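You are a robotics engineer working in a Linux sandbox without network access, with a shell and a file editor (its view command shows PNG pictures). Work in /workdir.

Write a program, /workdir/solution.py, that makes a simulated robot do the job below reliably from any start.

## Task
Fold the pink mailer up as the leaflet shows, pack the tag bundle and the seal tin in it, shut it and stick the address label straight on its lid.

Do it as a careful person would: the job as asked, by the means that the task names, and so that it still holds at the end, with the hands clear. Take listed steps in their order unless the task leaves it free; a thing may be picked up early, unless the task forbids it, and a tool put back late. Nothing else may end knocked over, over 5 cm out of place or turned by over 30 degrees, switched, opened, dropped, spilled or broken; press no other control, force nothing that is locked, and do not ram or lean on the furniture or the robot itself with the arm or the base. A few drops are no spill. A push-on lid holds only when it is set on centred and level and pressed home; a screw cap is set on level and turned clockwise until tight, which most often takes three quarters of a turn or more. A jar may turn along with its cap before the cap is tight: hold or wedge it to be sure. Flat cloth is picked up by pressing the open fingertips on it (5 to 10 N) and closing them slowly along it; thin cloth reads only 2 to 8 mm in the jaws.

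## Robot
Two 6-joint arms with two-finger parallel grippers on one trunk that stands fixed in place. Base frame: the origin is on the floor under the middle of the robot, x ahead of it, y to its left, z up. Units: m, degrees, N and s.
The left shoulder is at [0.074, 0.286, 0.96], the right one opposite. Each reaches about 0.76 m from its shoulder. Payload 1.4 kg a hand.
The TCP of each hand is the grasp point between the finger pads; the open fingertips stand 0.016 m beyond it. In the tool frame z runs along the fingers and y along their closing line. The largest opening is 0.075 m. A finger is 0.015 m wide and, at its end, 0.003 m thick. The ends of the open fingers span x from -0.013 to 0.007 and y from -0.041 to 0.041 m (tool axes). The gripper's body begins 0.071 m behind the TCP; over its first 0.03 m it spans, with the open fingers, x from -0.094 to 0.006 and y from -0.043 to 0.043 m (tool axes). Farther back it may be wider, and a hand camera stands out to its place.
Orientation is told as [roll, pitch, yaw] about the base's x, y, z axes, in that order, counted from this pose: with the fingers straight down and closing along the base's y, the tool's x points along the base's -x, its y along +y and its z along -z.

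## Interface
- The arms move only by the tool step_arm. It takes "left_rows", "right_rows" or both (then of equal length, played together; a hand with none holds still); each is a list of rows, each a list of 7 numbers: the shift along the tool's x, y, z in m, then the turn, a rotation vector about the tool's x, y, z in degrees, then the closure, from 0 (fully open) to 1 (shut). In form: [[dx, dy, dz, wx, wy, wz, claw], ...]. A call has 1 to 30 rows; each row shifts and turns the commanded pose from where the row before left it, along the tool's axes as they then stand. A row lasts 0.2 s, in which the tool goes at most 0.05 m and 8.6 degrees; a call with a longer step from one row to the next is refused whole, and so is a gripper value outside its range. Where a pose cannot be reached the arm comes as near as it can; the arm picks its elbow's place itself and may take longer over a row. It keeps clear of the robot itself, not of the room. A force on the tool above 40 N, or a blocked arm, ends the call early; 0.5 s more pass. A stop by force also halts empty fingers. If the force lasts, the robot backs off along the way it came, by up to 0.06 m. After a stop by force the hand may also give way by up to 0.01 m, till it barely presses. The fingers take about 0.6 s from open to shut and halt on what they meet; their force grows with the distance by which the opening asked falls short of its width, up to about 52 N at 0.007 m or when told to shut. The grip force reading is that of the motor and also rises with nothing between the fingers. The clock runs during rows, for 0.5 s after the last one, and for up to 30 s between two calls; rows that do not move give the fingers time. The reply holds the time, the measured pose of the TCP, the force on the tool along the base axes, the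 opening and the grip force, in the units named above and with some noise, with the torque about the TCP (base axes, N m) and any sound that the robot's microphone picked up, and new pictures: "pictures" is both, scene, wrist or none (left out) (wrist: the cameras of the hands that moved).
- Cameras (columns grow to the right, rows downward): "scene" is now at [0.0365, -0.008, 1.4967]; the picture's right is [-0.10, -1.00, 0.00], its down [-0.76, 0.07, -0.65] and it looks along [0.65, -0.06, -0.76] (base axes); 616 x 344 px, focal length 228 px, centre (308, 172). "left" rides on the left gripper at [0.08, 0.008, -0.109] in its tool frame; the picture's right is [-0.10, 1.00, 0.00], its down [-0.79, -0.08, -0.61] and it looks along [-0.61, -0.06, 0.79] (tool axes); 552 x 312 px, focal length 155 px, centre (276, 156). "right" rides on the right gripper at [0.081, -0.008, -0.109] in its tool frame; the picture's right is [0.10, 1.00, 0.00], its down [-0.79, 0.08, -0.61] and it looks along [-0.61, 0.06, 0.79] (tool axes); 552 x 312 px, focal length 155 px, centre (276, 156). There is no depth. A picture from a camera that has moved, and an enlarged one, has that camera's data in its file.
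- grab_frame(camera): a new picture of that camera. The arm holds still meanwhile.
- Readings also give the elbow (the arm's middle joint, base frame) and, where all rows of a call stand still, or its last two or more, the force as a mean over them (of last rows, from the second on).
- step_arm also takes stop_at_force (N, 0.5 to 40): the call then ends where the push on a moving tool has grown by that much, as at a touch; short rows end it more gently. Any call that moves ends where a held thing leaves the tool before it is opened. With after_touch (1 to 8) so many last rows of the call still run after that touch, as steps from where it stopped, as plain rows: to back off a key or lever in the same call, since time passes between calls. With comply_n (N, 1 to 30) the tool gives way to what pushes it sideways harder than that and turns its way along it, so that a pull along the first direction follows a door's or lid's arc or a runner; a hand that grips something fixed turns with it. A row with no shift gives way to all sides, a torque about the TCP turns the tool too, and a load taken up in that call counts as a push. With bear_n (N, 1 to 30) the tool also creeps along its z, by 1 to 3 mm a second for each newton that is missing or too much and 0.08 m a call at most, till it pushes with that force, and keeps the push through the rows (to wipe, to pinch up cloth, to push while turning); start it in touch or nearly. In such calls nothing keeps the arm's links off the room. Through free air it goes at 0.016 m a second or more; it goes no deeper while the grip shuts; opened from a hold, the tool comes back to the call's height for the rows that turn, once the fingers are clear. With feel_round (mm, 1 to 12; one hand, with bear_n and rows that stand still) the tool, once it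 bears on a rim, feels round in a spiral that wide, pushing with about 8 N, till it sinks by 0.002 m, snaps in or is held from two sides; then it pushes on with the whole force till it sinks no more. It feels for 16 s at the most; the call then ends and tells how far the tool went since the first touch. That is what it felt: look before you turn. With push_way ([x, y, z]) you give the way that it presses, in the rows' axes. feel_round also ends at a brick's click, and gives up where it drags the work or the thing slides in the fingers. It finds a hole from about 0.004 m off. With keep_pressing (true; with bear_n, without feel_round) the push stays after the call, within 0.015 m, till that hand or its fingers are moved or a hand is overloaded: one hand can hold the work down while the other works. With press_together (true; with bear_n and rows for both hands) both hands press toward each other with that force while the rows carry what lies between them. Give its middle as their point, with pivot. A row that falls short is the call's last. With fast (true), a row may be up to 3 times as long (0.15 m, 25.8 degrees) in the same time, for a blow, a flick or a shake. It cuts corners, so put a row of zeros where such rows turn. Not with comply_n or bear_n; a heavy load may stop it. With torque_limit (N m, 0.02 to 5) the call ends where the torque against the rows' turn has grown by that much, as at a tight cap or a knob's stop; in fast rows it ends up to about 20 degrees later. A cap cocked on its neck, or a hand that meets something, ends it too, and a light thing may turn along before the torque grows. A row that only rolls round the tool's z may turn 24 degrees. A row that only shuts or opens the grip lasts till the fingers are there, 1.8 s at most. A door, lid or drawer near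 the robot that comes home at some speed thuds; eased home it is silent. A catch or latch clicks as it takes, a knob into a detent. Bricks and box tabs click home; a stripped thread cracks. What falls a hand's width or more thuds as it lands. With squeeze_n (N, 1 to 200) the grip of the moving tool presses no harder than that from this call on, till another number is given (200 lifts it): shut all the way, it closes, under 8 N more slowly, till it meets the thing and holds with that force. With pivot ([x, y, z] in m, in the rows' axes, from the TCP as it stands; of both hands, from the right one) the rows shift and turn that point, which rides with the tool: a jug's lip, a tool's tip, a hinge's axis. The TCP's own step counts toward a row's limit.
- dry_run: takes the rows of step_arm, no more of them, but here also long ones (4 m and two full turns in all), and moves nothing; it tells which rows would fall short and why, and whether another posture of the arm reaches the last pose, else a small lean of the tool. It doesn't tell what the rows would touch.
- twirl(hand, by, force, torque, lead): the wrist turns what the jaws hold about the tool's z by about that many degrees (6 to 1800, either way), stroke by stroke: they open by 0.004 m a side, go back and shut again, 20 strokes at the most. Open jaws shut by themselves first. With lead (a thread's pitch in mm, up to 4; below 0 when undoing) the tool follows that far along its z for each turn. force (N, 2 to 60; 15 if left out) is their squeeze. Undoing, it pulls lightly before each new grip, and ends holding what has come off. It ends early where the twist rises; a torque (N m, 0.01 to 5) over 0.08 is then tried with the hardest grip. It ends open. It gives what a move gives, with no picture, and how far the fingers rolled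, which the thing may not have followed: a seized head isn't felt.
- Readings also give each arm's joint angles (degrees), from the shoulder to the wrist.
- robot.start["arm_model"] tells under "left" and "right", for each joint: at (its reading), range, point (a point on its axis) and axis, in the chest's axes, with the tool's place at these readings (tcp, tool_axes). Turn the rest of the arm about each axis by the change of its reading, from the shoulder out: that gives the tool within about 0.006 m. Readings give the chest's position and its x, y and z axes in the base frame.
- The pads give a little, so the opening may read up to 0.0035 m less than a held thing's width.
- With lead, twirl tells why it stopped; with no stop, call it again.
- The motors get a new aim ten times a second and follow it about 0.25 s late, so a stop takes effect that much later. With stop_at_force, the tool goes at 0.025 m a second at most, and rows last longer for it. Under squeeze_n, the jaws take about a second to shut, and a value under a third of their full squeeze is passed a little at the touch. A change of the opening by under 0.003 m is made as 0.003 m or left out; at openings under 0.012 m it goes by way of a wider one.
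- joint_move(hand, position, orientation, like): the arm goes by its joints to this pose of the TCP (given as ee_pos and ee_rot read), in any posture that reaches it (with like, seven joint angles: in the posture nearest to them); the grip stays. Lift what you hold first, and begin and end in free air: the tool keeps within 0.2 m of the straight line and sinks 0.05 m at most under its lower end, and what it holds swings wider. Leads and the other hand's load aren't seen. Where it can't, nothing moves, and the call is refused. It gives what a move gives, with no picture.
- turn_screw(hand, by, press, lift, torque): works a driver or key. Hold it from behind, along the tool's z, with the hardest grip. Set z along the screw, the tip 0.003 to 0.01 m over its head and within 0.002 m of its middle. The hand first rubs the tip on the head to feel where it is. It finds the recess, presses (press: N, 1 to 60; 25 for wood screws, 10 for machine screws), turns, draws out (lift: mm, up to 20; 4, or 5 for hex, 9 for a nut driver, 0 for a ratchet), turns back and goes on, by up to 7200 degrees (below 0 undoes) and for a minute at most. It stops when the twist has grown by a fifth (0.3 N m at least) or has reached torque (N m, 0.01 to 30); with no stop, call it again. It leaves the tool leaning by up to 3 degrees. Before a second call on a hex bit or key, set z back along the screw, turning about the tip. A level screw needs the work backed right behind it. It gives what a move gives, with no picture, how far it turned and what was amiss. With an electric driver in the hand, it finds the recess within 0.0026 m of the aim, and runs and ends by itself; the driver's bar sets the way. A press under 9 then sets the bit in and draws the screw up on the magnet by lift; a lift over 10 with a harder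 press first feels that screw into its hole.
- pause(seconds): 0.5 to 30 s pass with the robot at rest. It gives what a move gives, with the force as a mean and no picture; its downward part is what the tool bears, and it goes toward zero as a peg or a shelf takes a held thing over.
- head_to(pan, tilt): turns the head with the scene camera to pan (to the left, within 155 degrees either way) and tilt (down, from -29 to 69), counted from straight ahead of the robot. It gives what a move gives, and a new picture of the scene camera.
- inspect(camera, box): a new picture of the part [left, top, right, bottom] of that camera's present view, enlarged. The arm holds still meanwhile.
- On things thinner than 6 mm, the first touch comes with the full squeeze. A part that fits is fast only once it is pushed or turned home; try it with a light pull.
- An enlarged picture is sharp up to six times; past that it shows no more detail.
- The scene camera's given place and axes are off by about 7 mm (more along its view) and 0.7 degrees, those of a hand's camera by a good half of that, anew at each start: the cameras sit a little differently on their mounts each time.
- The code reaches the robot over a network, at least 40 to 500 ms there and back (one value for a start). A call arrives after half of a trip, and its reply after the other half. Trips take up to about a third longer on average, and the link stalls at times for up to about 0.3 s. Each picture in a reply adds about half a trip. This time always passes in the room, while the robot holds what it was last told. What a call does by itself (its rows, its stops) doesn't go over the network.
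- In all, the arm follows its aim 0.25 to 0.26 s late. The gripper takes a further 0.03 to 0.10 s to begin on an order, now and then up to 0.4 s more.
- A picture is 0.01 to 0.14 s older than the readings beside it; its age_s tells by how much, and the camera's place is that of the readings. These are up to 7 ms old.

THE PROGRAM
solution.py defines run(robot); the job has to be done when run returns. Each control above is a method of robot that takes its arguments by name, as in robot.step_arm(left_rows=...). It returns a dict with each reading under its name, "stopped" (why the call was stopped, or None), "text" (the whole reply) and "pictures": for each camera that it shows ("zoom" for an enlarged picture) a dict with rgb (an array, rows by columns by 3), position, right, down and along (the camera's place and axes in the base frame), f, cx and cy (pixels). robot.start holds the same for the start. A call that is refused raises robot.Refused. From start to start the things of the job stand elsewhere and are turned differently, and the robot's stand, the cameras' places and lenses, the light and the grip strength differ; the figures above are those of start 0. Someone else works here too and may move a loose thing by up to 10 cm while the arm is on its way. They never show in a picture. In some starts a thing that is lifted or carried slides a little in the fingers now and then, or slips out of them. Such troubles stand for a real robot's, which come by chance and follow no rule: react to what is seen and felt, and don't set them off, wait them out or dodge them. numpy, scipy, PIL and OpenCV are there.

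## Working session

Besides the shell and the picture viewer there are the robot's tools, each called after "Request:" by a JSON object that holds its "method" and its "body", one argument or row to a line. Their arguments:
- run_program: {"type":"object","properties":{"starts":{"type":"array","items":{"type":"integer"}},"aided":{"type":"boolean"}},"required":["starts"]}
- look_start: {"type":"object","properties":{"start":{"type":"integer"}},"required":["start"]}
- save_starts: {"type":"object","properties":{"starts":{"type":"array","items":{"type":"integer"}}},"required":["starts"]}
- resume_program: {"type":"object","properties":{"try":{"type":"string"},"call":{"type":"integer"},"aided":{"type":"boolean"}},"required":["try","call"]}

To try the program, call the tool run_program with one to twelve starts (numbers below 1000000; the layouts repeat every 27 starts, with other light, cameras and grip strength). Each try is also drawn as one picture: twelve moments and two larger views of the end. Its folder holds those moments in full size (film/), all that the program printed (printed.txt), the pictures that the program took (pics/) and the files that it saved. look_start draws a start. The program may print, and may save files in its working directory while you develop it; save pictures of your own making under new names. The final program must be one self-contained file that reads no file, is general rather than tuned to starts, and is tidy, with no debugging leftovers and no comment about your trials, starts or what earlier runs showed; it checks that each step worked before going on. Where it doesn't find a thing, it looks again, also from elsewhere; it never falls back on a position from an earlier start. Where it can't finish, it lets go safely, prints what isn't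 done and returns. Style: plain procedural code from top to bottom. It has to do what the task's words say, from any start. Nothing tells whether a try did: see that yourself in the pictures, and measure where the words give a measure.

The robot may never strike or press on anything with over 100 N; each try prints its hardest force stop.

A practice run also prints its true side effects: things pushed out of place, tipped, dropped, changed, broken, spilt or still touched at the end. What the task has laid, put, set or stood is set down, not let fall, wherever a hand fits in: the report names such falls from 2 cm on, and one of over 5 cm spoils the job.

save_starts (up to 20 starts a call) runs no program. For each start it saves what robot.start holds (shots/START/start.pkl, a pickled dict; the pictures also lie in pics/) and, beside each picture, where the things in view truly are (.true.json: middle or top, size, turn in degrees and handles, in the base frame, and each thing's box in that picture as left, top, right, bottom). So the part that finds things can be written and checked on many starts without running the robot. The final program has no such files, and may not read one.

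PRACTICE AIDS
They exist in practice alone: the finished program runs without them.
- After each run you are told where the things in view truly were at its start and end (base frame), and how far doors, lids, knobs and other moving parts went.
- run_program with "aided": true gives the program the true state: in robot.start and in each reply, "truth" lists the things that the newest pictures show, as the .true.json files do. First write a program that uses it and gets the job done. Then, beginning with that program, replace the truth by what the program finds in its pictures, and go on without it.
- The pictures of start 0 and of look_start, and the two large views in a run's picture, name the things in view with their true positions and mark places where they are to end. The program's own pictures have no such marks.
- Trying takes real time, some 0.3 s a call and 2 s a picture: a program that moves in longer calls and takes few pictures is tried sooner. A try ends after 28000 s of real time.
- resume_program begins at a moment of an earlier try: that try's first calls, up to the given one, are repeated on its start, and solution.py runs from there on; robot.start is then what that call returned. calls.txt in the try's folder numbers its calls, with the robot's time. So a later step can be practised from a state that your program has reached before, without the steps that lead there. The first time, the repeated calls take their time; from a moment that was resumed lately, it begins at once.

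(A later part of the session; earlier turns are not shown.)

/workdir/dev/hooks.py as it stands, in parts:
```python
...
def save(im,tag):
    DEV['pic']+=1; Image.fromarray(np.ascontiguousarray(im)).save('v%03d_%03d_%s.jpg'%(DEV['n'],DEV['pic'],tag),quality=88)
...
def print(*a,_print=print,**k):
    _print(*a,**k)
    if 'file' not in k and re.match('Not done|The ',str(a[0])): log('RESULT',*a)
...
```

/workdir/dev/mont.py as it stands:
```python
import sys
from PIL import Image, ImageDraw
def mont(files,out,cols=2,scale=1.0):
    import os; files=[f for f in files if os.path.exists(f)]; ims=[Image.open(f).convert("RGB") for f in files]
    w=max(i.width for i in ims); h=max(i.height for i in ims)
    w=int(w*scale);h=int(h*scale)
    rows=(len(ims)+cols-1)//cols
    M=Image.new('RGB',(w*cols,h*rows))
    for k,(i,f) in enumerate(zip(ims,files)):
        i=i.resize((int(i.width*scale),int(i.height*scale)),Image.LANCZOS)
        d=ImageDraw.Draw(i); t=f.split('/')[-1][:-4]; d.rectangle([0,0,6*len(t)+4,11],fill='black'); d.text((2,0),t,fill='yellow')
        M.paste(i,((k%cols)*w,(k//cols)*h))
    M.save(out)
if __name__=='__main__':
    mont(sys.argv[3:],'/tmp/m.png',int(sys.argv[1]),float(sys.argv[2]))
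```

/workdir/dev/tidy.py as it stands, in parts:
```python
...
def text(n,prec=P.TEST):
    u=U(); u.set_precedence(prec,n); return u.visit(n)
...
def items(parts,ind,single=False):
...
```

View /tmp/m.png

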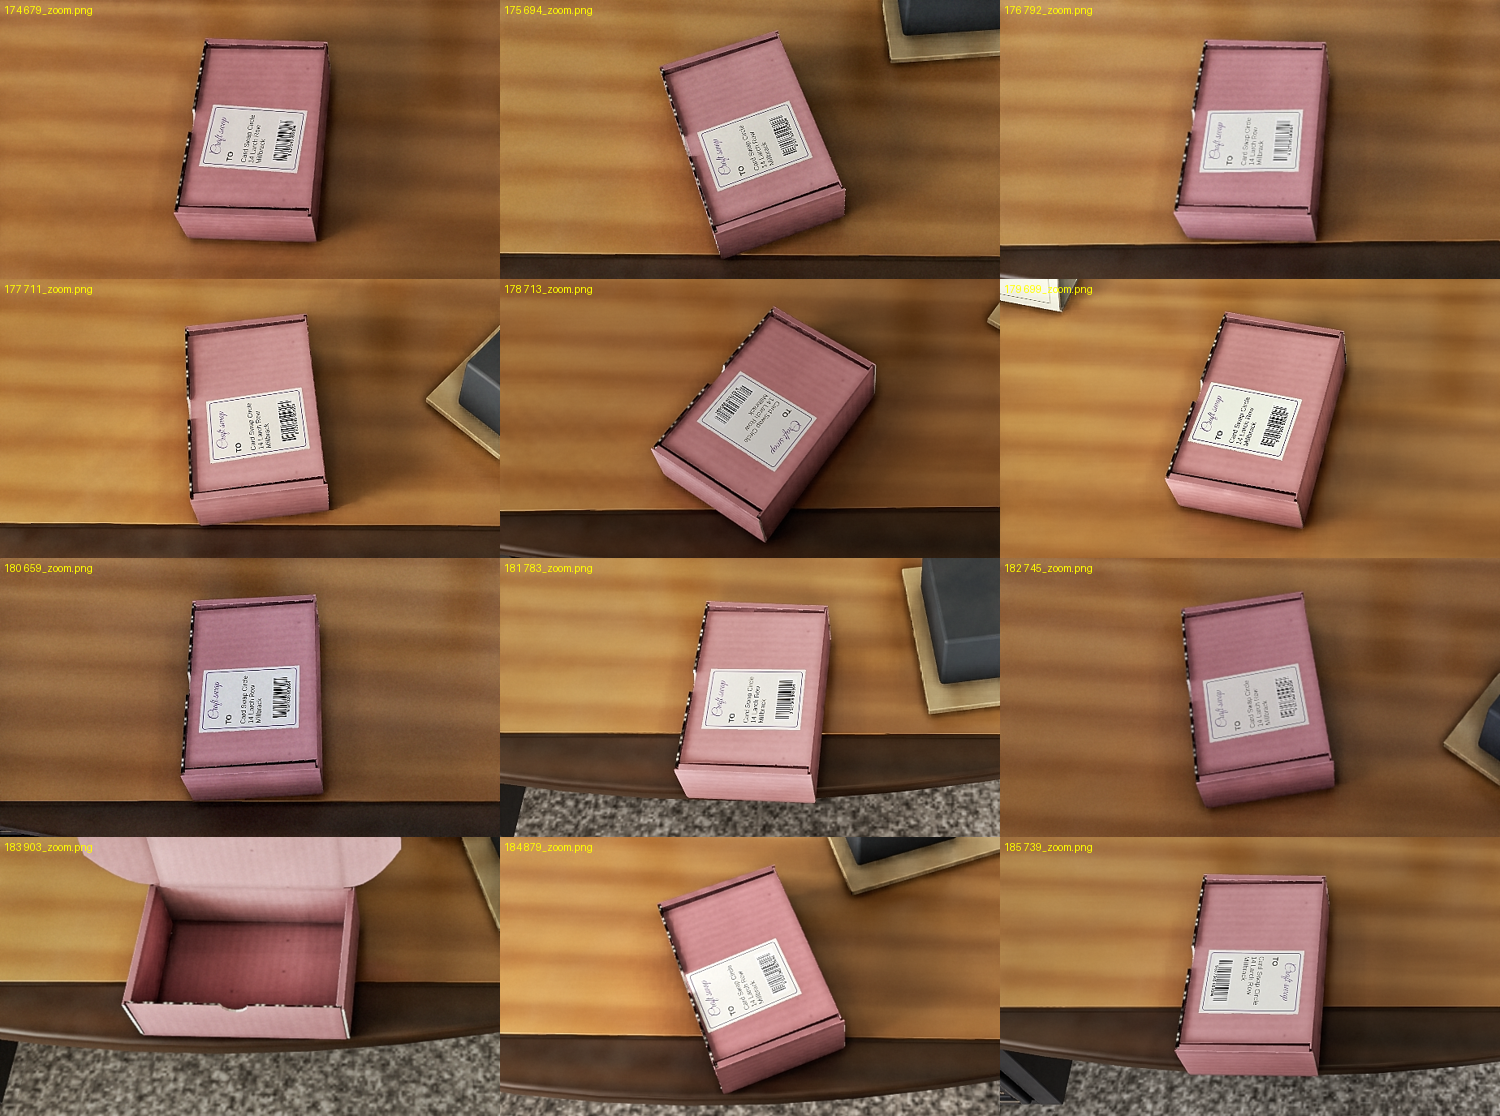

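```bash
cd /workdir; head -c 600 runs/111_start183/calls.txt; echo; tail -n 175 runs/111_start183/calls.txt | cut -c1-120 | awk 'NR%6==0' | head -40; ls runs/111_start183/pics/*.png | sed 's/.*\///' | sort -n | tail -130 | tr '\n' ' '
```

```text
1 3.2 s step_arm
2 5.1 s step_arm
3 6.5 s head_to
4 7.1 s grab_frame
5 8.1 s grab_frame
6 9.0 s inspect
7 9.9 s inspect
8 15.1 s step_arm
9 16.4 s pause
10 16.8 s grab_frame
11 20.6 s step_arm
12 22.1 s pause
13 22.5 s grab_frame
14 25.8 s step_arm
15 27.1 s pause
16 27.5 s grab_frame
17 30.8 s step_arm
18 32.2 s pause
19 32.7 s grab_frame
20 35.2 s step_arm
21 36.6 s pause
22 37.1 s grab_frame
23 40.0 s step_arm
24 41.5 s pause
25 41.8 s grab_frame
26 45.9 s step_arm
27 47.5 s pause
28 47.9 s grab_frame
29 51.7 s step_arm
30 53.0 s pause
31 53.4 s grab_frame
32 57.5 s step_arm
33 59.0 s pause
664 1748.8 s pause
670 1775.8 s step_arm
676 1787.5 s step_arm
682 1799.0 s step_arm
688 1809.7 s grab_frame
694 1831.5 s step_arm
700 1847.1 s step_arm
706 1869.6 s step_arm
712 1878.4 s step_arm
718 1890.2 s step_arm
724 1899.3 s inspect
730 1916.7 s step_arm
736 1925.1 s step_arm
742 1938.2 s inspect
748 1948.0 s grab_frame
754 1964.9 s grab_frame
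760 1975.8 s step_arm
766 1990.7 s step_arm
772 2000.3 s grab_frame
778 2016.3 s grab_frame
784 2025.1 s step_arm
790 2035.9 s inspect
796 2053.4 s step_arm
802 2070.6 s pause
808 2082.8 s inspect
814 2098.0 s step_arm
820 2112.7 s grab_frame
826 2130.9 s pause
832 2144.9 s inspect
070_right.png 074_right.png 077_right.png 082_right.png 085_right.png 089_right.png 092_zoom.png 093_zoom.png 095_scene.png 096_zoom.png 097_zoom.png 112_zoom.png 125_zoom.png 133_zoom.png 135_zoom.png 146_zoom.png 165_zoom.png 183_zoom.png 192_zoom.png 203_zoom.png 222_zoom.png 244_zoom.png 266_zoom.png 290_zoom.png 310_zoom.png 321_zoom.png 341_zoom.png 358_zoom.png 394_zoom.png 410_zoom.png 435_zoom.png 436_zoom.png 446_zoom.png 447_zoom.png 451_right.png 456_zoom.png 457_zoom.png 458_zoom.png 461_right.png 467_left.png 476_zoom.png 477_zoom.png 478_zoom.png 481_right.png 487_right.png 500_right.png 506_right.png 519_right.png 524_right.png 537_right.png 544_right.png 557_right.png 563_right.png 578_right.png 585_left.png 595_zoom.png 598_right.png 605_right.png 623_right.png 629_left.png 639_zoom.png 643_right.png 651_zoom.png 652_zoom.png 653_zoom.png 656_right.png 662_left.png 672_zoom.png 675_right.png 682_left.png 683_zoom.png 686_right.png 693_left.png 694_zoom.png 697_right.png 701_right.png 705_right.png 708_right.png 713_zoom.png 718_left.png 728_zoom.png 731_right.png 735_right.png 741_left.png 752_zoom.png 755_right.png 759_right.png 763_right.png 766_right.png 770_zoom.png 771_zoom.png 772_zoom.png 778_left.png 792_zoom.png 795_right.png 801_left.png 809_zoom.png 810_zoom.png 811_zoom.png 812_zoom.png 813_zoom.png 816_right.png 822_left.png 835_zoom.png 836_zoom.png 838_zoom.png 841_right.png 847_left.png 859_zoom.png 860_zoom.png 861_zoom.png 864_right.png 868_right.png 872_right.png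 875_right.png 877_zoom.png 878_zoom.png 879_zoom.png 880_zoom.png 881_zoom.png 882_zoom.png 886_right.png 890_right.png 894_right.png 897_right.png 899_zoom.png 900_zoom.png 901_zoom.png 902_zoom.png 903_zoom.png 
```

View /workdir/runs/111_start183/film.png

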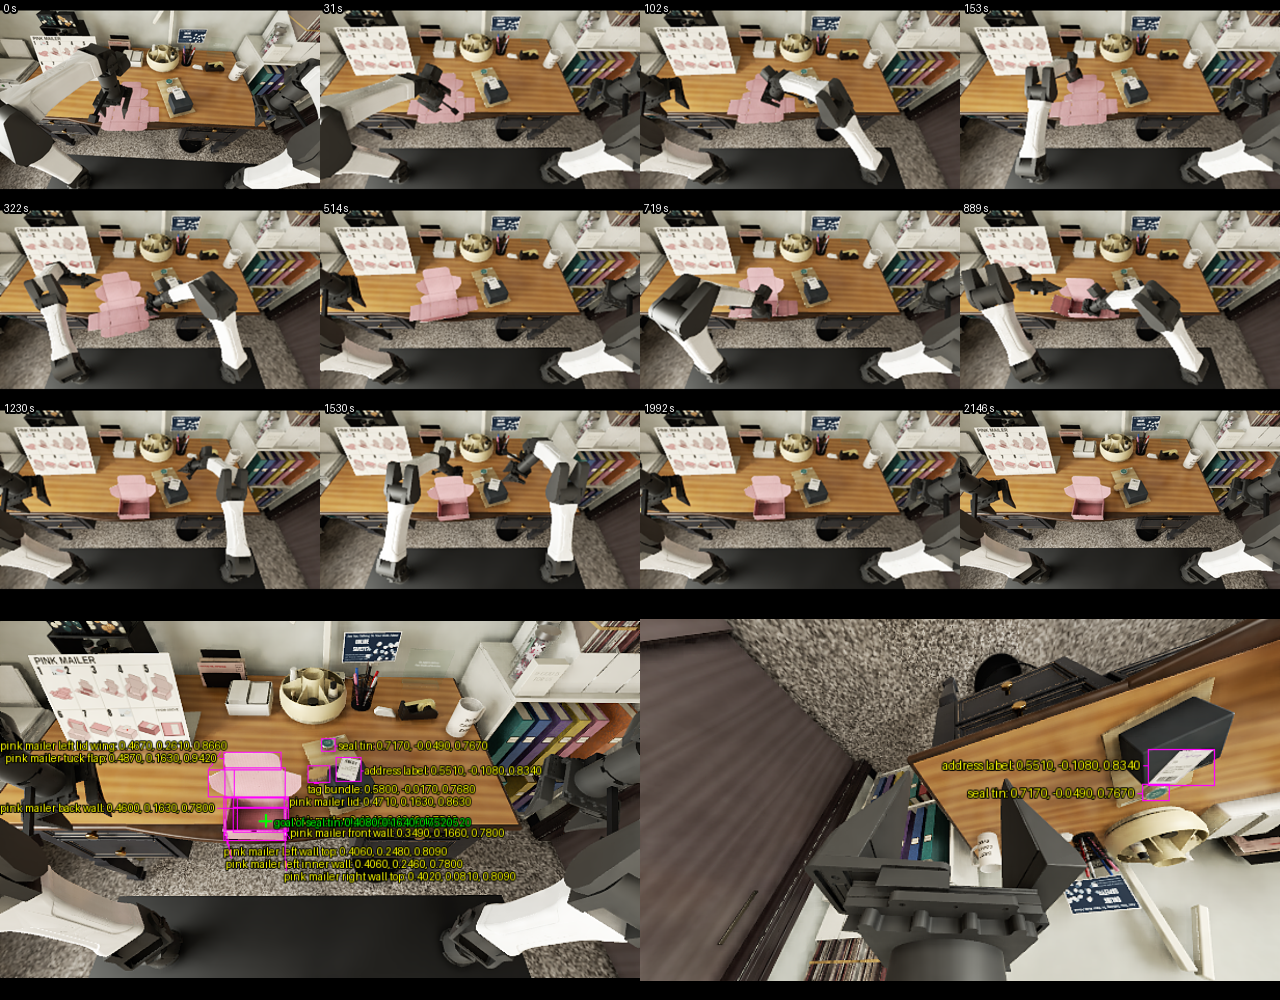

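```bash
cd /workdir; cat src/j_pack.py | cut -c1-330
```

```text
#= Packing
# Each of the goods: width, length, the height of what is seen of it, and its x in the mailer.
GOODS={'tag bundle':(0.042,0.076,0.015,-35),'seal tin':(0.05,0.05,0.017,26)}
# How far in front of the label the goods are laid out on the board.
ROW={'tag bundle':0.09,'seal tin':0.167}
# White things that are not the tags, from the label: itself, the feeder's bar, the board's sign.
WHITE=[block((-33,33),(-45,45),[0]),block((-50,50),(-28,-12),[0]),block((-87,87),(-207,-183),[-75])]
def is_inside(point): return (np.abs((point-S['box']['p'])@S['box']['R'])[:2]<[0.075,0.05]).all()
def ground(point):
    """The height of the board, the mailer's base or the desk at a place."""
    return BOARD_TOP if on_board(point) else DESK+CARD*is_inside(point)
def on_ground(point): return np.r_[point[:2],ground(point)]
def sight(lie,cam,centre,half):
    """Find one of the goods, lying in this way, where white things and the empty mailer do not cover it."""
    covered=silhouette(frames(S['box']),cam)*(not is_inside(centre)); looks='packed '+lie if is_inside(centre) and 'tag' in lie else lie
    for part in WHITE[:2+(lie in STANDING)]:
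        corners=placed(S['label'],part)
        if ((corners-cam['p'])@cam['R'][:,2]).min()>0.03: cv2.fillConvexPoly(covered,cv2.convexHull(project(cam,corners).astype('i4')),1)
    cam=dict(cam,rgb=cam['rgb']*(1-covered[...,None]),covered=covered); height=STANDING.get(lie,0)
    for reach in (half,0.02):
        thing=locate(looks,cam,on_ground(centre)+(height or GOODS[lie][2])*Z,reach,height); centre=thing['p']
    log_sight(lie,cam,thing)
    return dict(thing,p=on_ground(centre),lie=lie)
def note_label(cam,half):
    """Look for the label on its feeder; that it has moved is believed only on a clear sight."""
    before=S['label']; label=locate('label',cam,before['p'],half); log_sight('address label',cam,label)
    same=np.linalg.norm(label['p']-before['p'])<0.035 and abs(heading(before['R'].T@label['R']))<15; found=label['score']>(1 if same else 1.35)
    if found: place_feeder(label)
    return found
def note_goods(name,cam):
    """Look for a thing where it was last seen, then in its place on the board, then around both."""
    places=[S['goods'][name]['p']] if name in S['goods'] else []
    for half,centre in [(half,centre) for half in (0.03,0.13) for centre in places+[placed(S['label'],-ROW[name]*Y)]]:
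        thing=sight(name,cam,centre,half)
        if thing['score']>0.65: S['goods'][name]=thing; return True
    return False
def lookouts():
    """Stances from which the right hand looks down on the board, and at last in under the label."""
    for ahead,count in ((0.06,3),(0.15,1)): yield from viewpoints('right',placed(S['label'],-ahead*Y-0.05*Z),count,14)
def overlook(wanted):
    """Look at the board until the wanted thing has been seen; the views are kept."""
    if is_parked('right'): note_label(snapshot(S['label']['p'],0.16),0.11)
    S['views']=[]
    for stance in lookouts():
        travel('right',stance,0.04); cam=seen_by('right'); S['views'].append(cam); seen={'label':note_label(cam,0.03)}
        seen.update({name:note_goods(name,cam) for name in GOODS if name not in S['packed']})
        if seen['label'] and seen[wanted]: return True
def standing_tags(centre,half):
    """The tags on their edge or their end, clear of other things, if several views agree on it."""
    options=[]
    for lie in STANDING:
        sights=[sight(lie,cam,centre,half) for cam in S['views']]
        sights=[thing for thing in sights if thing['score']>0.5 and (on_board(thing['p']) or space(planar(thing['p'][None]))>0.02)]
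        for thing in sights:
            scores=[other['score'] for other in sights if np.linalg.norm(other['p']-thing['p'])<0.03]
            if len(scores)>1: options.append((-sum(scores)-thing['score'],thing))
    return cheapest(options)[1]
def seek(name):
    """Look for a thing on the board, then around it and on the way to the mailer, then in other lies."""
    if overlook(name): return
    park(); board=placed(S['label'],-0.1*Y)*[1,1,0]+DESK*Z; centres=[board,(board+S['box']['p'])/2,S['box']['p']]
    for centre in centres:
        cam=snapshot(centre,0.22); thing=sight(name,cam,centre,0.18)
        if thing['score']>0.65: S['goods'][name]=thing; return
        if centre is centres[1]: S['views'].append(cam)
    for centre,half in [(S['goods'][name]['p'],0.045),(board,0.15),(centres[1],0.15)] if 'tag' in name and name in S['goods'] else ():
        thing=standing_tags(centre,half)
        if thing: S['goods'][name]=thing; return
    raise RuntimeError('cannot find the '+name)
def goods_balls(name,thing):
    outline=np.pad(LOOKS[name][1][0][2],((0,0),(0,1))); ring=placed(thing,np.linspace(outline,np.roll(outline,1,0),7).reshape(-1,3))
    return thinned(thick(np.concatenate([ring+z*Z for z in np.arange(0.012,STANDING.get(thing.get('lie'),0.02),0.02)]),0.003))
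def besides(name): return np.concatenate([goods_balls(*good) for good in S['goods'].items() if good[0]!=name]+[raised(card(S['box'])),S['room']])
def tried_before(tips,axes):
    """A cost for stances like those that did not work."""
    return sum(8*(np.linalg.norm(tips-tip,axis=1)<0.03)*(axes[:,:,2]@R[:,2]>0.94) for tip,R,*_ in S['tried'])
def graspings(hand,name,thing,claw,shift):
    """Stances that take a thing by its width, this far along its length, and what they cost."""
    oblong=LOOKS[name][0]>1; yaws=[a+b for a in (0,180) for b in range(-16,17,8)] if oblong else range(0,360,15)
    choices=np.array([(yaw,slope,lean) for yaw in yaws for slope in (-10,-5,0,5,10) for lean in np.arange(-52.5,53,7.5)])
    axes=thing['R']@Rotation.from_euler('ZXY',choices,degrees=True).as_matrix()@DOWN; along=thing['R'][:,0]*np.sign(np.cos(np.radians(choices[:,:1])))
    tips=thing['p']+shift*along+(0.003 if oblong else 0.011)*axes[:,:,2]*[1,1,0]+(0.0015-(fingertips(claw)@axes[:,2].T).min(0))[:,None]*Z
    cost=(choices[:,1]/(6 if oblong else 4))**2+(choices[:,2]/60)**2+oblong*(wrapped(choices[:,0],180)/15)**2+shortfall(-axes[:,2]@unit([-0.5,0,0.87]),0.7)/3
    fine=reachable(hand,tips,axes)>1; tips,axes,cost=tips[fine],axes[fine],(cost+tried_before(tips,axes))[fine]; things=thinned(besides(name)); things=things[np.linalg.norm(things[:,:3]-thing['p'],axis=1)<0.35]
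    if fine.any(): cost+=np.max([trouble(hand,tips+up*Z,axes,claw,things,0.013) for up in (0,0.03,0.08)],0)+0.5*shortfall(gap(hand,tips,axes,claw,S['feeder']),0.025)
    # What lies under the label cannot be lifted without touching its glue.
    return tips,axes,cost+3*shortfall(cdist(goods_balls(name,thing)[:,:2],S['sticky'][:,:2]).min(),0.016)
def berth(name):
    """How the thing is to lie in the mailer: at its usual x, or else where there is room."""
    width,_,_,usual=GOODS[name]; taken=np.concatenate([NOTHING]+[goods_balls(other,S['goods'][other]) for other in S['packed']])
    places=[spot(S['box'],'base',x,0,0.75) for x in [side*(usual+more) for more in range(0,23,3) for side in (1,-1)]]
    return dict(p=max(places,key=lambda place:min(cdist([place[:2]],taken[:,:2]).min(initial=1),width/2+0.009)),R=S['box']['R']@turn(Z,90))
def holds(name):
    """The hands, each with the places along a thing's length at which it may take it."""
    return [(hand,shift) for hand in HANDS for shift in ((-0.016,0,0.016) if LOOKS[name][0]>1 else (0,))]
def awkwardness(name,thing): return min(graspings(hand,name,thing,closure(GOODS[name][0]+0.016),shift)[2].min(initial=99) for hand,shift in holds(name))
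def plan_transfer(name,goals):
    """The hand and the stances that take a thing to one of these goals, nearly level."""
    width,length,*_=GOODS[name]; claw=closure(width+0.016); options=[]
    for hand,shift in holds(name):
        picks=graspings(hand,name,S['goods'][name],claw,shift)
        for goal in goals if len(picks[2]) else ():
            ends=graspings(hand,name,goal,closure(width+0.007),shift); slant=cdist(picks[1][:,2],ends[1][:,2]); cost=2*picks[2][:,None]+ends[2]+(slant*length/0.01)**2+abs(shift)*60
            if not cost.size: continue
            i,j=np.unravel_index(cost.argmin(),cost.shape); placing=ends[0][j]+slant[i,j]*(length/2+abs(shift))*Z,ends[1][j],1
            options.append((cost[i,j],(transfer,hand,(picks[0][i],picks[1][i],claw),placing,goal)))
    return cheapest(options)
def open_places(name):
    """A few roomy places on the desk, near the right arm, where a thing can be gripped afresh."""
    points=grid((0.45,-0.2),0.21,0.03,DESK).reshape(-1,3); things=besides(name); room=np.minimum(cdist(points[:,:2],things[:,:2]).min(1),space(planar(points))+0.05)
    cost=shortfall(room,0.14)+shortfall(inside_edge(points),0.13)+10*np.abs(np.abs(planar(points-shoulder('right')))-0.47); chosen=[]
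    for point in points[np.argsort(cost)[:30]]:
        if all(np.linalg.norm(point-other)>0.08 for other in chosen): chosen.append(point)
    return [dict(p=point,R=turn(Z,np.degrees(np.angle(planar(point-shoulder('right'))))+yaw)) for point in chosen[:3] for yaw in (0,-50,50)[:3 if LOOKS[name][0]>1 else 1]]
def shunned(name): return thinned(np.r_[besides(name),thick(S['sticky'],0.009)])
def hoverings(tips,axes):
    """Places over a stance from which to come down: straight above it, or farther and farther back."""
    return [tips+0.055*way/np.linalg.norm(way,axis=-1,keepdims=True) for way in [Z-share*axes[...,2] for share in (0,1,3)]]
def is_standing(name): return S['goods'][name]['lie'] in STANDING
def shove_height(name): return 0.033 if is_standing(name) else 0.005
def plan_shove(name):
    """The hand and stances that push a thing by its side, or drag it by its top, to where it is easier to take."""
    thing=S['goods'][name]; things=shunned(name); low=things[things[:,2]<BOARD_TOP+0.03,:2]; own=goods_balls(name,thing); oblong=LOOKS[name][0]>1; options=[]
    for ahead in [(thing if oblong else S['label'])['R']@turn(Z,angle)[:,0] for angle in np.arange(0,360,45 if oblong else 22.5)]:
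        half=((own[:,:3]-thing['p'])@ahead).max(); square=np.abs(ahead@thing['R']).max()>0.9
        for length in (0.03,0.06,0.13):
            goal=dict(thing,p=on_ground(thing['p']+length*ahead)); swept=np.concatenate([own[:,:2]+far*ahead[:2] for far in (length/2,length)])
            if cdist(swept,low).min()<min(0.015,cdist(own[:,:2],low).min()-0.003) or inside_edge(goal['p'])<0.07: continue
            behind=[on_ground(thing['p']+(max(far,0)-half-0.012)*ahead)+(min(far,0)+0.012)*ahead+shove_height(name)*Z for far in np.linspace(-0.018,length-0.004,7)]
            ways=[(behind,own,0)] if square or not oblong else []
            leads=[lead for lead in np.outer((0,-0.019,0.019),thing['R'][:,0]) if oblong and lead@ahead>-0.001 and not is_standing(name)]
            ways+=[([on_ground(thing['p']+far*ahead)+lead+0.017*Z for far in np.linspace(0,length,7)],NOTHING,4) for lead in leads]
            cost,stances=cheapest([plan_slide(hand,*way,things) for hand in HANDS for way in ways])
            steady=15*(is_standing(name) and abs(ahead@thing['R'][:,1])<0.9)
            if cost<32: options.append((max(cost,3*cost-22)+2*awkwardness(name,goal)+30*length+steady+4,(shove,*stances,goal)))
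    return cheapest(options)
SLIDERS=np.r_[STANCES,leanings((33,45),24)]
def plan_slide(hand,path,beside,force,things):
    """The shut fingertips' way along a path, coming down beside some things and bearing down with force."""
    lowest=(CORNERS@SLIDERS[:,2].T).min(0); tips=np.array(path)[:,None]-lowest[:,None]*Z
    # Only steep fingers meet a top with their pads, which grip it.
    steep=(SLIDERS[:,2,2]<-0.75)&((np.r_[FINGER[6:9],FINGER[6:9]*[1,-1,1]]@SLIDERS[:,2].T).min(0)>lowest+0.01)
    fine=(reachable(hand,np.r_[tips,tips[:1]+0.025*Z],SLIDERS)>3).all(0)&(steep|(not force)); tips,axes=tips[:,fine],SLIDERS[fine]
    if not fine.any(): return np.inf,None
    above=np.min([trouble(hand,row,axes,1,things,0.016) for row in hoverings(tips[0],axes)],0)
    cost=np.max([above]+[trouble(hand,row,axes,1,things,0.016) for row in (tips[0]+0.022*Z,*tips[::3],tips[-1]+0.05*Z)],0)+1+axes[:,2,2]
    cost+=3*shortfall(gap(hand,tips[0],axes,1,beside+[0,0,0.005,0]),0.009)+tried_before(tips[0],axes)/2; k=cost.argmin()
    return cost[k],(hand,[(tip,axes[k],1,-force*Z) for tip in tips[:,k]])
def plan_step(name):
    """The next thing to do: tip the thing flat, pack it, set it down to grip it afresh, or push it."""
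    if is_standing(name): return affordable(plan_shove(name),'lay the tags down',300)
    cost,plan=plan_transfer(name,[berth(name)]); log('direct %.1f'%cost)
    if cost>22: more,relay=plan_transfer(name,open_places(name)); cost,plan=cheapest([(cost,plan),(more+6,relay)]); log('relay %.1f'%more)
    if cost>30:
        more,push=plan_shove(name); log('shove %.1f now %.1f'%(more,2*awkwardness(name,S['goods'][name])))
        if more<2*awkwardness(name,S['goods'][name]): return push
    return affordable((cost,plan),'pack the '+name,90)
def land(hand,name,stance,force):
    """Set the hand down at a thing as its own camera sees it; how far off the stance that is, or None if it was moved."""
    above=cheapest([(trouble(hand,tip,*stance[1:3],shunned(name),0.016)+k,tip) for k,tip in enumerate(hoverings(*stance[:2]))])[1]
    def arrive(): park(OTHER[hand]); travel(hand,(above,*stance[1:3])); settle(hand,2)
    def touch(off):
        start=(stance[0]+off,*stance[1:3]); go(hand,lifted_by(start,0.023)); settle(hand)
        return off+Z*touch_down(hand,start,force)
    arrive(); cam=seen_by(hand); before=S['goods'][name]; thing=sight(before['lie'],cam,before['p'],0.12); seen=thing['score']>(0.6 if before['lie'] in STANDING else 0.75)
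    # The label may hide the thing from here, and a flat view tells its distance poorly.
    off=(thing['p']-before['p'])*seen; ray=unit(before['p']-cam['p']); sideways=(off-ray*(off@ray))*[1,1,0]
    if np.linalg.norm(off)>0.03 or np.linalg.norm(sideways)>0.018:
        S['goods'][name]=thing; seek(name); seen=False; sideways=np.zeros(3)
        if np.linalg.norm(S['goods'][name]['p']-before['p'])>0.012: return None
        arrive()
    S['tried'].append(stance); first=touch(sideways)
    # The touch tells how high the camera truly was, and so how far off the thing lies.
    more=seen*(off-sideways+ray*first[2]/ray[2])*[1,1,0]; far=np.linalg.norm(more); log('land',sideways*1000,more*1000)
    if far<0.005 or first[2]>0.008: return first
    go(hand,lifted_by((stance[0]+first,*stance[1:3]),0.02))
    return touch(first+more*min(1,0.02/far)+Z*max(0,-0.012-first[2]))
def shove(name,hand,way,goal):
    push=way[0][3]; ahead=unit((way[-1][0]-way[0][0])*[1,1,0]); before=S['goods'][name]['p']
    off=land(hand,name,way[0],-push[2]) if push.any() else land(hand,name,lifted_by(way[0],-shove_height(name)),2)
    if off is None: return
    log_peek(); way=[(tip+off,R,1,push-0.4*push[2]*ahead) for tip,R,*_ in way]
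    follow(hand,way+way[-1:]*3,3,push.any()); log_lag(hand,'shove'); log_peek(); tip,R,*_=way[-1]
    go(hand,[(tip-0.008*ahead*(not push.any())+height*Z,R,1) for height in (0.004,0.05)]); S['goods'][name]=dict(goal,lie=name); seek(name)
    if np.linalg.norm(S['goods'][name]['p']-before)>0.02: S['tried'].pop()
def check_load(hand,name):
    """How the thing lies in the jaws: the tags may have turned up on their edge."""
    log('load',name,opening(hand))
    if opening(hand)<0.004: S[hand]['load']=None
    if 'tag' in name and 0.013<opening(hand)<0.022: return 'tags on edge'
    if not -0.012<opening(hand)-GOODS[name][0]<0.008: raise RuntimeError('the %s is not in the jaws'%name)
    return name
def transfer(name,hand,picking,placing,goal):
    tip,R,claw=picking; off=land(hand,name,picking,3)
    if off is None: return
    if off[2]>0.008: raise RuntimeError('a finger came down on something')
    S[hand]['load']=picking=(tip+np.minimum(off,[1,1,0]),R,claw); go(hand,(None,None,1,-2*Z),hold=8,squeeze_n=25); check_load(hand,name); S['tried'].pop(); log_peek()
    go(hand,[(*picking[:2],1),lifted_by(picking,0.08,1)],step=0.015); check_load(hand,name); check_mailer()
    travel(hand,lifted_by(placing,0.09),0.05); go(hand,lifted_by(placing,0.07)); settle(hand,2); goal=dict(goal,lie=check_load(hand,name))
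    ajar=closure(0.027 if goal['lie'] in STANDING else GOODS[name][0]+0.007)
    if is_inside(goal['p']) and LOOKS[name][0]>1:
        # A long thing is slid toward the back wall, to leave room at the front for the tuck flap.
        go(hand,lifted_by(placing,0.016),step=0.01); aside=0.014*S['box']['R'][:,1]; placing=(placing[0]+aside,*placing[1:]); goal=dict(goal,p=goal['p']+aside)
        go(hand,lifted_by(placing,0.012),step=0.01)
    if touch_down(hand,placing,2,0.01)>0.019: raise RuntimeError('the %s met something'%name)
    log_peek(); go(hand,(None,None,ajar),hold=3); S[hand]['load']=None; S['goods'][name]=goal
    go(hand,lifted_by(placing,0.08,ajar),step=0.015,squeeze_n=200)
    return is_inside(goal['p'])
def pack(name):
    for other in list(S['packed']): is_packed(other)
    seek(name)
    for _ in range(8):
        action,*plan=plan_step(name)
        if action(name,*plan): return
    raise RuntimeError('the %s could not be lined up'%name)
def is_packed(name):
    box=S['box']; cam=snapshot(box['p'],0.12); last=S['goods'].get(name); lies={name,last['lie']} if last and is_inside(last['p']) else {name}
    thing=max((sight(lie,cam,box['p'],0.06) for lie in lies),key=lambda thing:thing['score'])
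    if thing['score']>0.5 and is_inside(thing['p']): S['goods'][name]=thing; S['packed'].add(name)
    return name in S['packed']
def pack_up():
    for name in GOODS: step(name[:3],insist,'pack the '+name,lambda:is_packed(name),at_home,pack,name)
```

```bash
cd /workdir; cat > /tmp/t2.py <<'E'
import glob,json,numpy as np,cv2
from PIL import Image,ImageDraw
ims=[]
for s in range(174,186):
    if s==183: continue
    fs=[p for p in sorted(glob.glob('runs/111_start%d/pics/*.png'%s),key=lambda p:int(p.split('/')[-1].split('_')[0]))]
    # first 'right' hand picture after the folding gap marks packing; take the zoom pictures that follow the last packing wrist picture
    names=[f.split('/')[-1][:-4] for f in fs]
    print(s,' '.join(n.replace('_zoom','z').replace('_right','R').replace('_left','L').replace('_scene','S') for n in names[-52:]))
E
python3 /tmp/t2.py
```

```text
174 145z 163z 183z 192z 203z 225z 244z 265z 288z 308z 328z 345z 380z 396z 423z 424z 435z 436z 439R 444R 455z 469z 470z 471z 472z 473z 476R 481R 488z 500z 501z 521z 538z 550z 560z 567z 586z 587z 603z 604z 626z 627z 628z 631R 636R 645z 646z 661z 662z 663z 678z 679z
175 181z 190z 201z 219z 240z 258z 278z 301z 318z 339z 356z 388z 403z 430z 431z 432z 436R 441R 444R 449R 460z 473z 474z 475z 476z 477z 480R 485R 496z 508z 509z 527z 545z 556z 566z 572z 588z 605z 606z 628z 630z 631z 634R 647z 651R 659z 660z 677z 678z 679z 693z 694z
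176 298z 319z 330z 346z 364z 381z 421z 437z 472z 479z 532z 533z 534z 535z 538R 543R 550z 566L 572z 583z 584z 585z 586z 587z 590R 593R 599R 606z 616z 617z 618z 635z 636z 653z 666z 676z 677z 684z 701z 716z 739z 740z 741z 744R 749R 757z 758z 775z 776z 777z 791z 792z
177 204z 225z 243z 265z 287z 297z 316z 336z 353z 389z 405z 436z 437z 448z 449z 452R 457R 468z 483z 484z 485z 486z 487z 490R 494R 497R 500R 502z 508R 515z 525z 526z 545z 563z 575z 586z 592z 610z 626z 648z 649z 651z 654R 666z 670R 678z 679z 695z 696z 697z 710z 711z
178 318z 329z 349z 366z 403z 419z 442z 443z 444z 447R 450R 456R 467z 480z 481z 482z 483z 484z 488R 491R 496R 507z 518z 519z 536z 554z 567z 576z 582z 599z 600z 616z 617z 640z 641z 642z 643z 646R 649R 662z 663z 668L 677z 678z 679z 696z 697z 698z 699z 711z 712z 713z
179 171z 188z 206z 215z 225z 243z 254z 273z 292z 314z 332z 352z 368z 411z 427z 457z 458z 459z 462R 467R 479z 492z 493z 494z 495z 496z 499R 505R 512z 523z 524z 542z 560z 572z 582z 589z 605z 606z 623z 624z 647z 648z 649z 652R 657R 665z 666z 683z 684z 685z 698z 699z
180 131z 141z 159z 177z 186z 198z 216z 235z 256z 277z 295z 316z 333z 367z 383z 409z 410z 411z 414R 419R 426z 439z 440z 441z 442z 443z 446R 451R 458z 470z 471z 489z 507z 524z 536z 547z 553z 570z 586z 609z 610z 611z 614R 619R 627z 628z 643z 644z 645z 657z 658z 659z
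181 364z 383z 394z 414z 431z 468z 485z 512z 513z 524z 525z 528R 532R 537R 548z 561z 562z 563z 564z 565z 566z 569R 573R 578R 585z 595z 596z 597z 614z 615z 632z 645z 655z 656z 663z 681z 699z 724z 725z 726z 729R 733R 738R 746z 747z 765z 766z 767z 768z 781z 782z 783z
182 334z 352z 372z 389z 422z 437z 461z 462z 473z 474z 477R 480R 485R 496z 511z 512z 513z 514z 515z 518R 521R 526R 538z 549z 550z 569z 587z 599z 609z 615z 632z 633z 650z 651z 673z 674z 675z 676z 680R 683R 696z 697z 701R 709z 710z 726z 727z 728z 729z 743z 744z 745z
184 395z 413z 432z 453z 471z 490z 507z 539z 555z 589z 590z 591z 594R 599R 611z 625z 626z 627z 628z 629z 630z 633R 638R 645z 656z 657z 674z 692z 693z 711z 712z 728z 729z 741z 751z 752z 759z 777z 793z 816z 817z 818z 821R 833z 837R 845z 846z 863z 864z 865z 878z 879z
185 204z 215z 234z 253z 274z 296z 306z 325z 343z 360z 393z 408z 441z 442z 444z 447R 453R 459z 474L 480z 492z 493z 494z 495z 496z 500R 505R 512z 523z 524z 542z 560z 578z 595z 607z 617z 624z 642z 658z 659z 680z 681z 682z 685R 690R 699z 700z 721z 722z 723z 738z 739z
```

```bash
cd /workdir; d=runs/111_start183/pics; python3 dev/mont.py 4 0.68 $d/451_right.png $d/461_right.png $d/467_left.png $d/481_right.png $d/487_right.png $d/500_right.png $d/506_right.png $d/519_right.png $d/524_right.png $d/537_right.png $d/544_right.png $d/557_right.png $d/563_right.png $d/578_right.png $d/585_left.png $d/598_right.png $d/605_right.png $d/623_right.png $d/629_left.png $d/643_right.png $d/656_right.png $d/662_left.png $d/675_right.png $d/682_left.png; cp /tmp/m.png /tmp/m1.png
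```

```text
(no output)
```

View /tmp/m1.png

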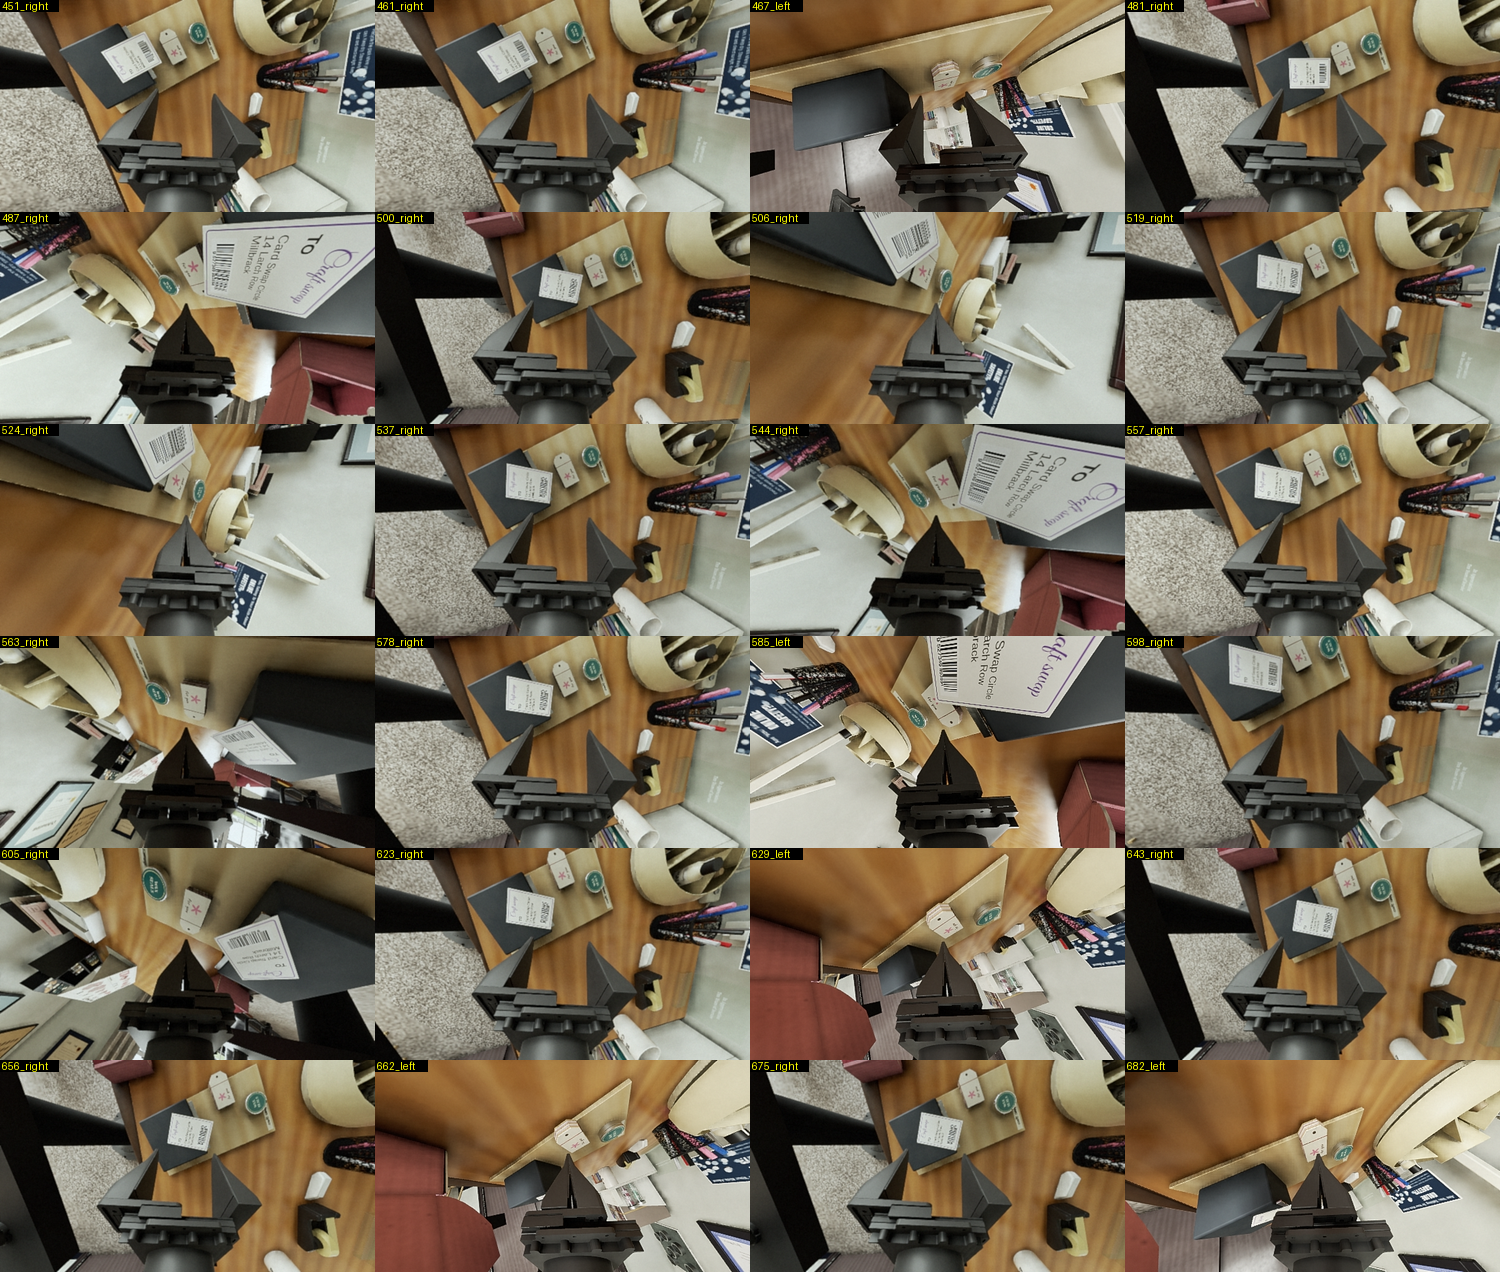

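```bash
cd /workdir; python3 - <<'E'
from PIL import Image,ImageDraw
pick={174:500,175:508,176:616,177:525,178:518,179:523,180:470,181:595,182:549,184:656,185:523}
M=Image.new('RGB',(1500,630))
for k,(s,n) in enumerate(pick.items()):
    im=Image.open('runs/111_start%d/pics/%03d_zoom.png'%(s,n)).convert('RGB').resize((375,210)); ImageDraw.Draw(im).text((4,4),str(s),fill=(255,255,0)); M.paste(im,(k%4*375,k//4*210))
M.save('/tmp/m.png')
E
```

```text
(no output)
```

View /tmp/m.png

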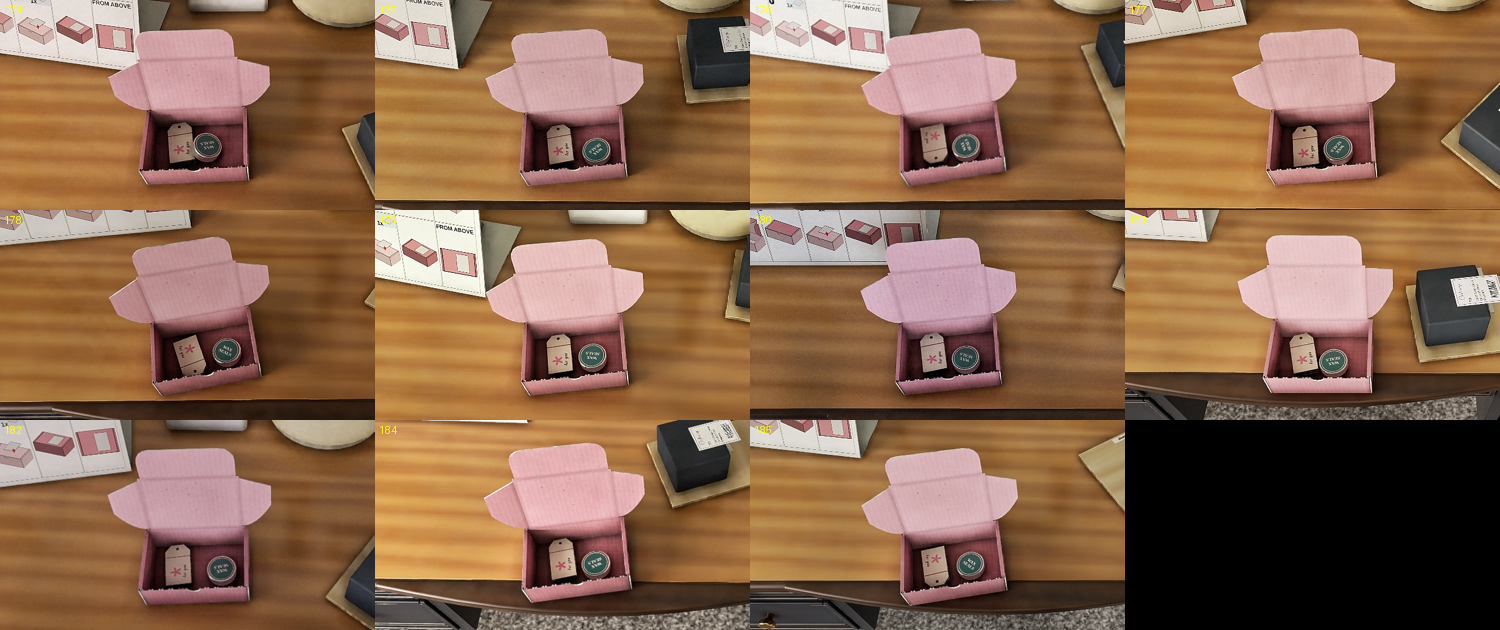

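```bash
cd /workdir; cmp solution.py runs/111_start185/solution.py && echo "same as tried"; grep -nE "^(import|from) " solution.py; echo "-- leftovers:"; grep -nE "\bopen\(|pickle|truth|imwrite|\.save\(|\blog\(|log_|DEV|start [0-9]|trial|earlier run|TODO|debug" solution.py | head; echo "-- prints:"; grep -n "print(" solution.py; tail -n 45 solution.py
```

```text
same as tried
11:import re
13:import cv2
14:import numpy as np
15:from scipy.ndimage import distance_transform_edt, map_coordinates
16:from scipy.optimize import least_squares
17:from scipy.spatial.distance import cdist
18:from scipy.spatial.transform import Rotation
-- leftovers:
590:    edges = (lines(np.log(light + 15), 0.045) + lines(pink, 0.15)) * near
-- prints:
1669:        print('While trying to %s: %s.' % (what, snag))
2306:def footprint():
2316:    point, outward, solid = footprint()
2370:    return misplacement(planar(S['box']['p']), planar(S['box']['R'][:, 0]), goal, footprint()[0])
4437:        print('The label is %.0f degrees askew.' % askew)
4461:            print('Not done: %s.' % ', '.join(stages))
4463:    print('The mailer is folded, packed, shut and labelled.')
    go(
        hand,
        [(*lifted_by(stance, height), -force * Z) for stance in stances for height, force in dabs],
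        step=0.012,
    )
    back_off(hand)
    park()


def label_up():
    insist('stick the label on', label_on_lid, stick_label)
    press_label()
    look('lid')
    label = label_on_lid()
    if not label or S['box']['lid'] < 83:
        raise RuntimeError('the mailer did not stay shut and labelled')
    askew = abs(wrapped(heading(label['R']) - heading(S['box']['R']), 180))
    if askew > 6:
        print('The label is %.0f degrees askew.' % askew)


# The job ------------------------------------------------------------------------------------------


def run(robot):
    stages = {
        'find the things': get_ready,
        'raise the front and back': raise_walls,
        'fold the ears in': fold_ears,
        'close the sides': close_sides,
        'pack the mailer': pack_up,
        'shut it': shut_up,
        'stick the label on': label_up,
    }
    begin(robot)
    for what in list(stages):
        for _ in range(2):
            if succeeds(what, stages[what]):
                del stages[what]
                break
            let_go()
        else:
            print('Not done: %s.' % ', '.join(stages))
            return
    print('The mailer is folded, packed, shut and labelled.')
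```

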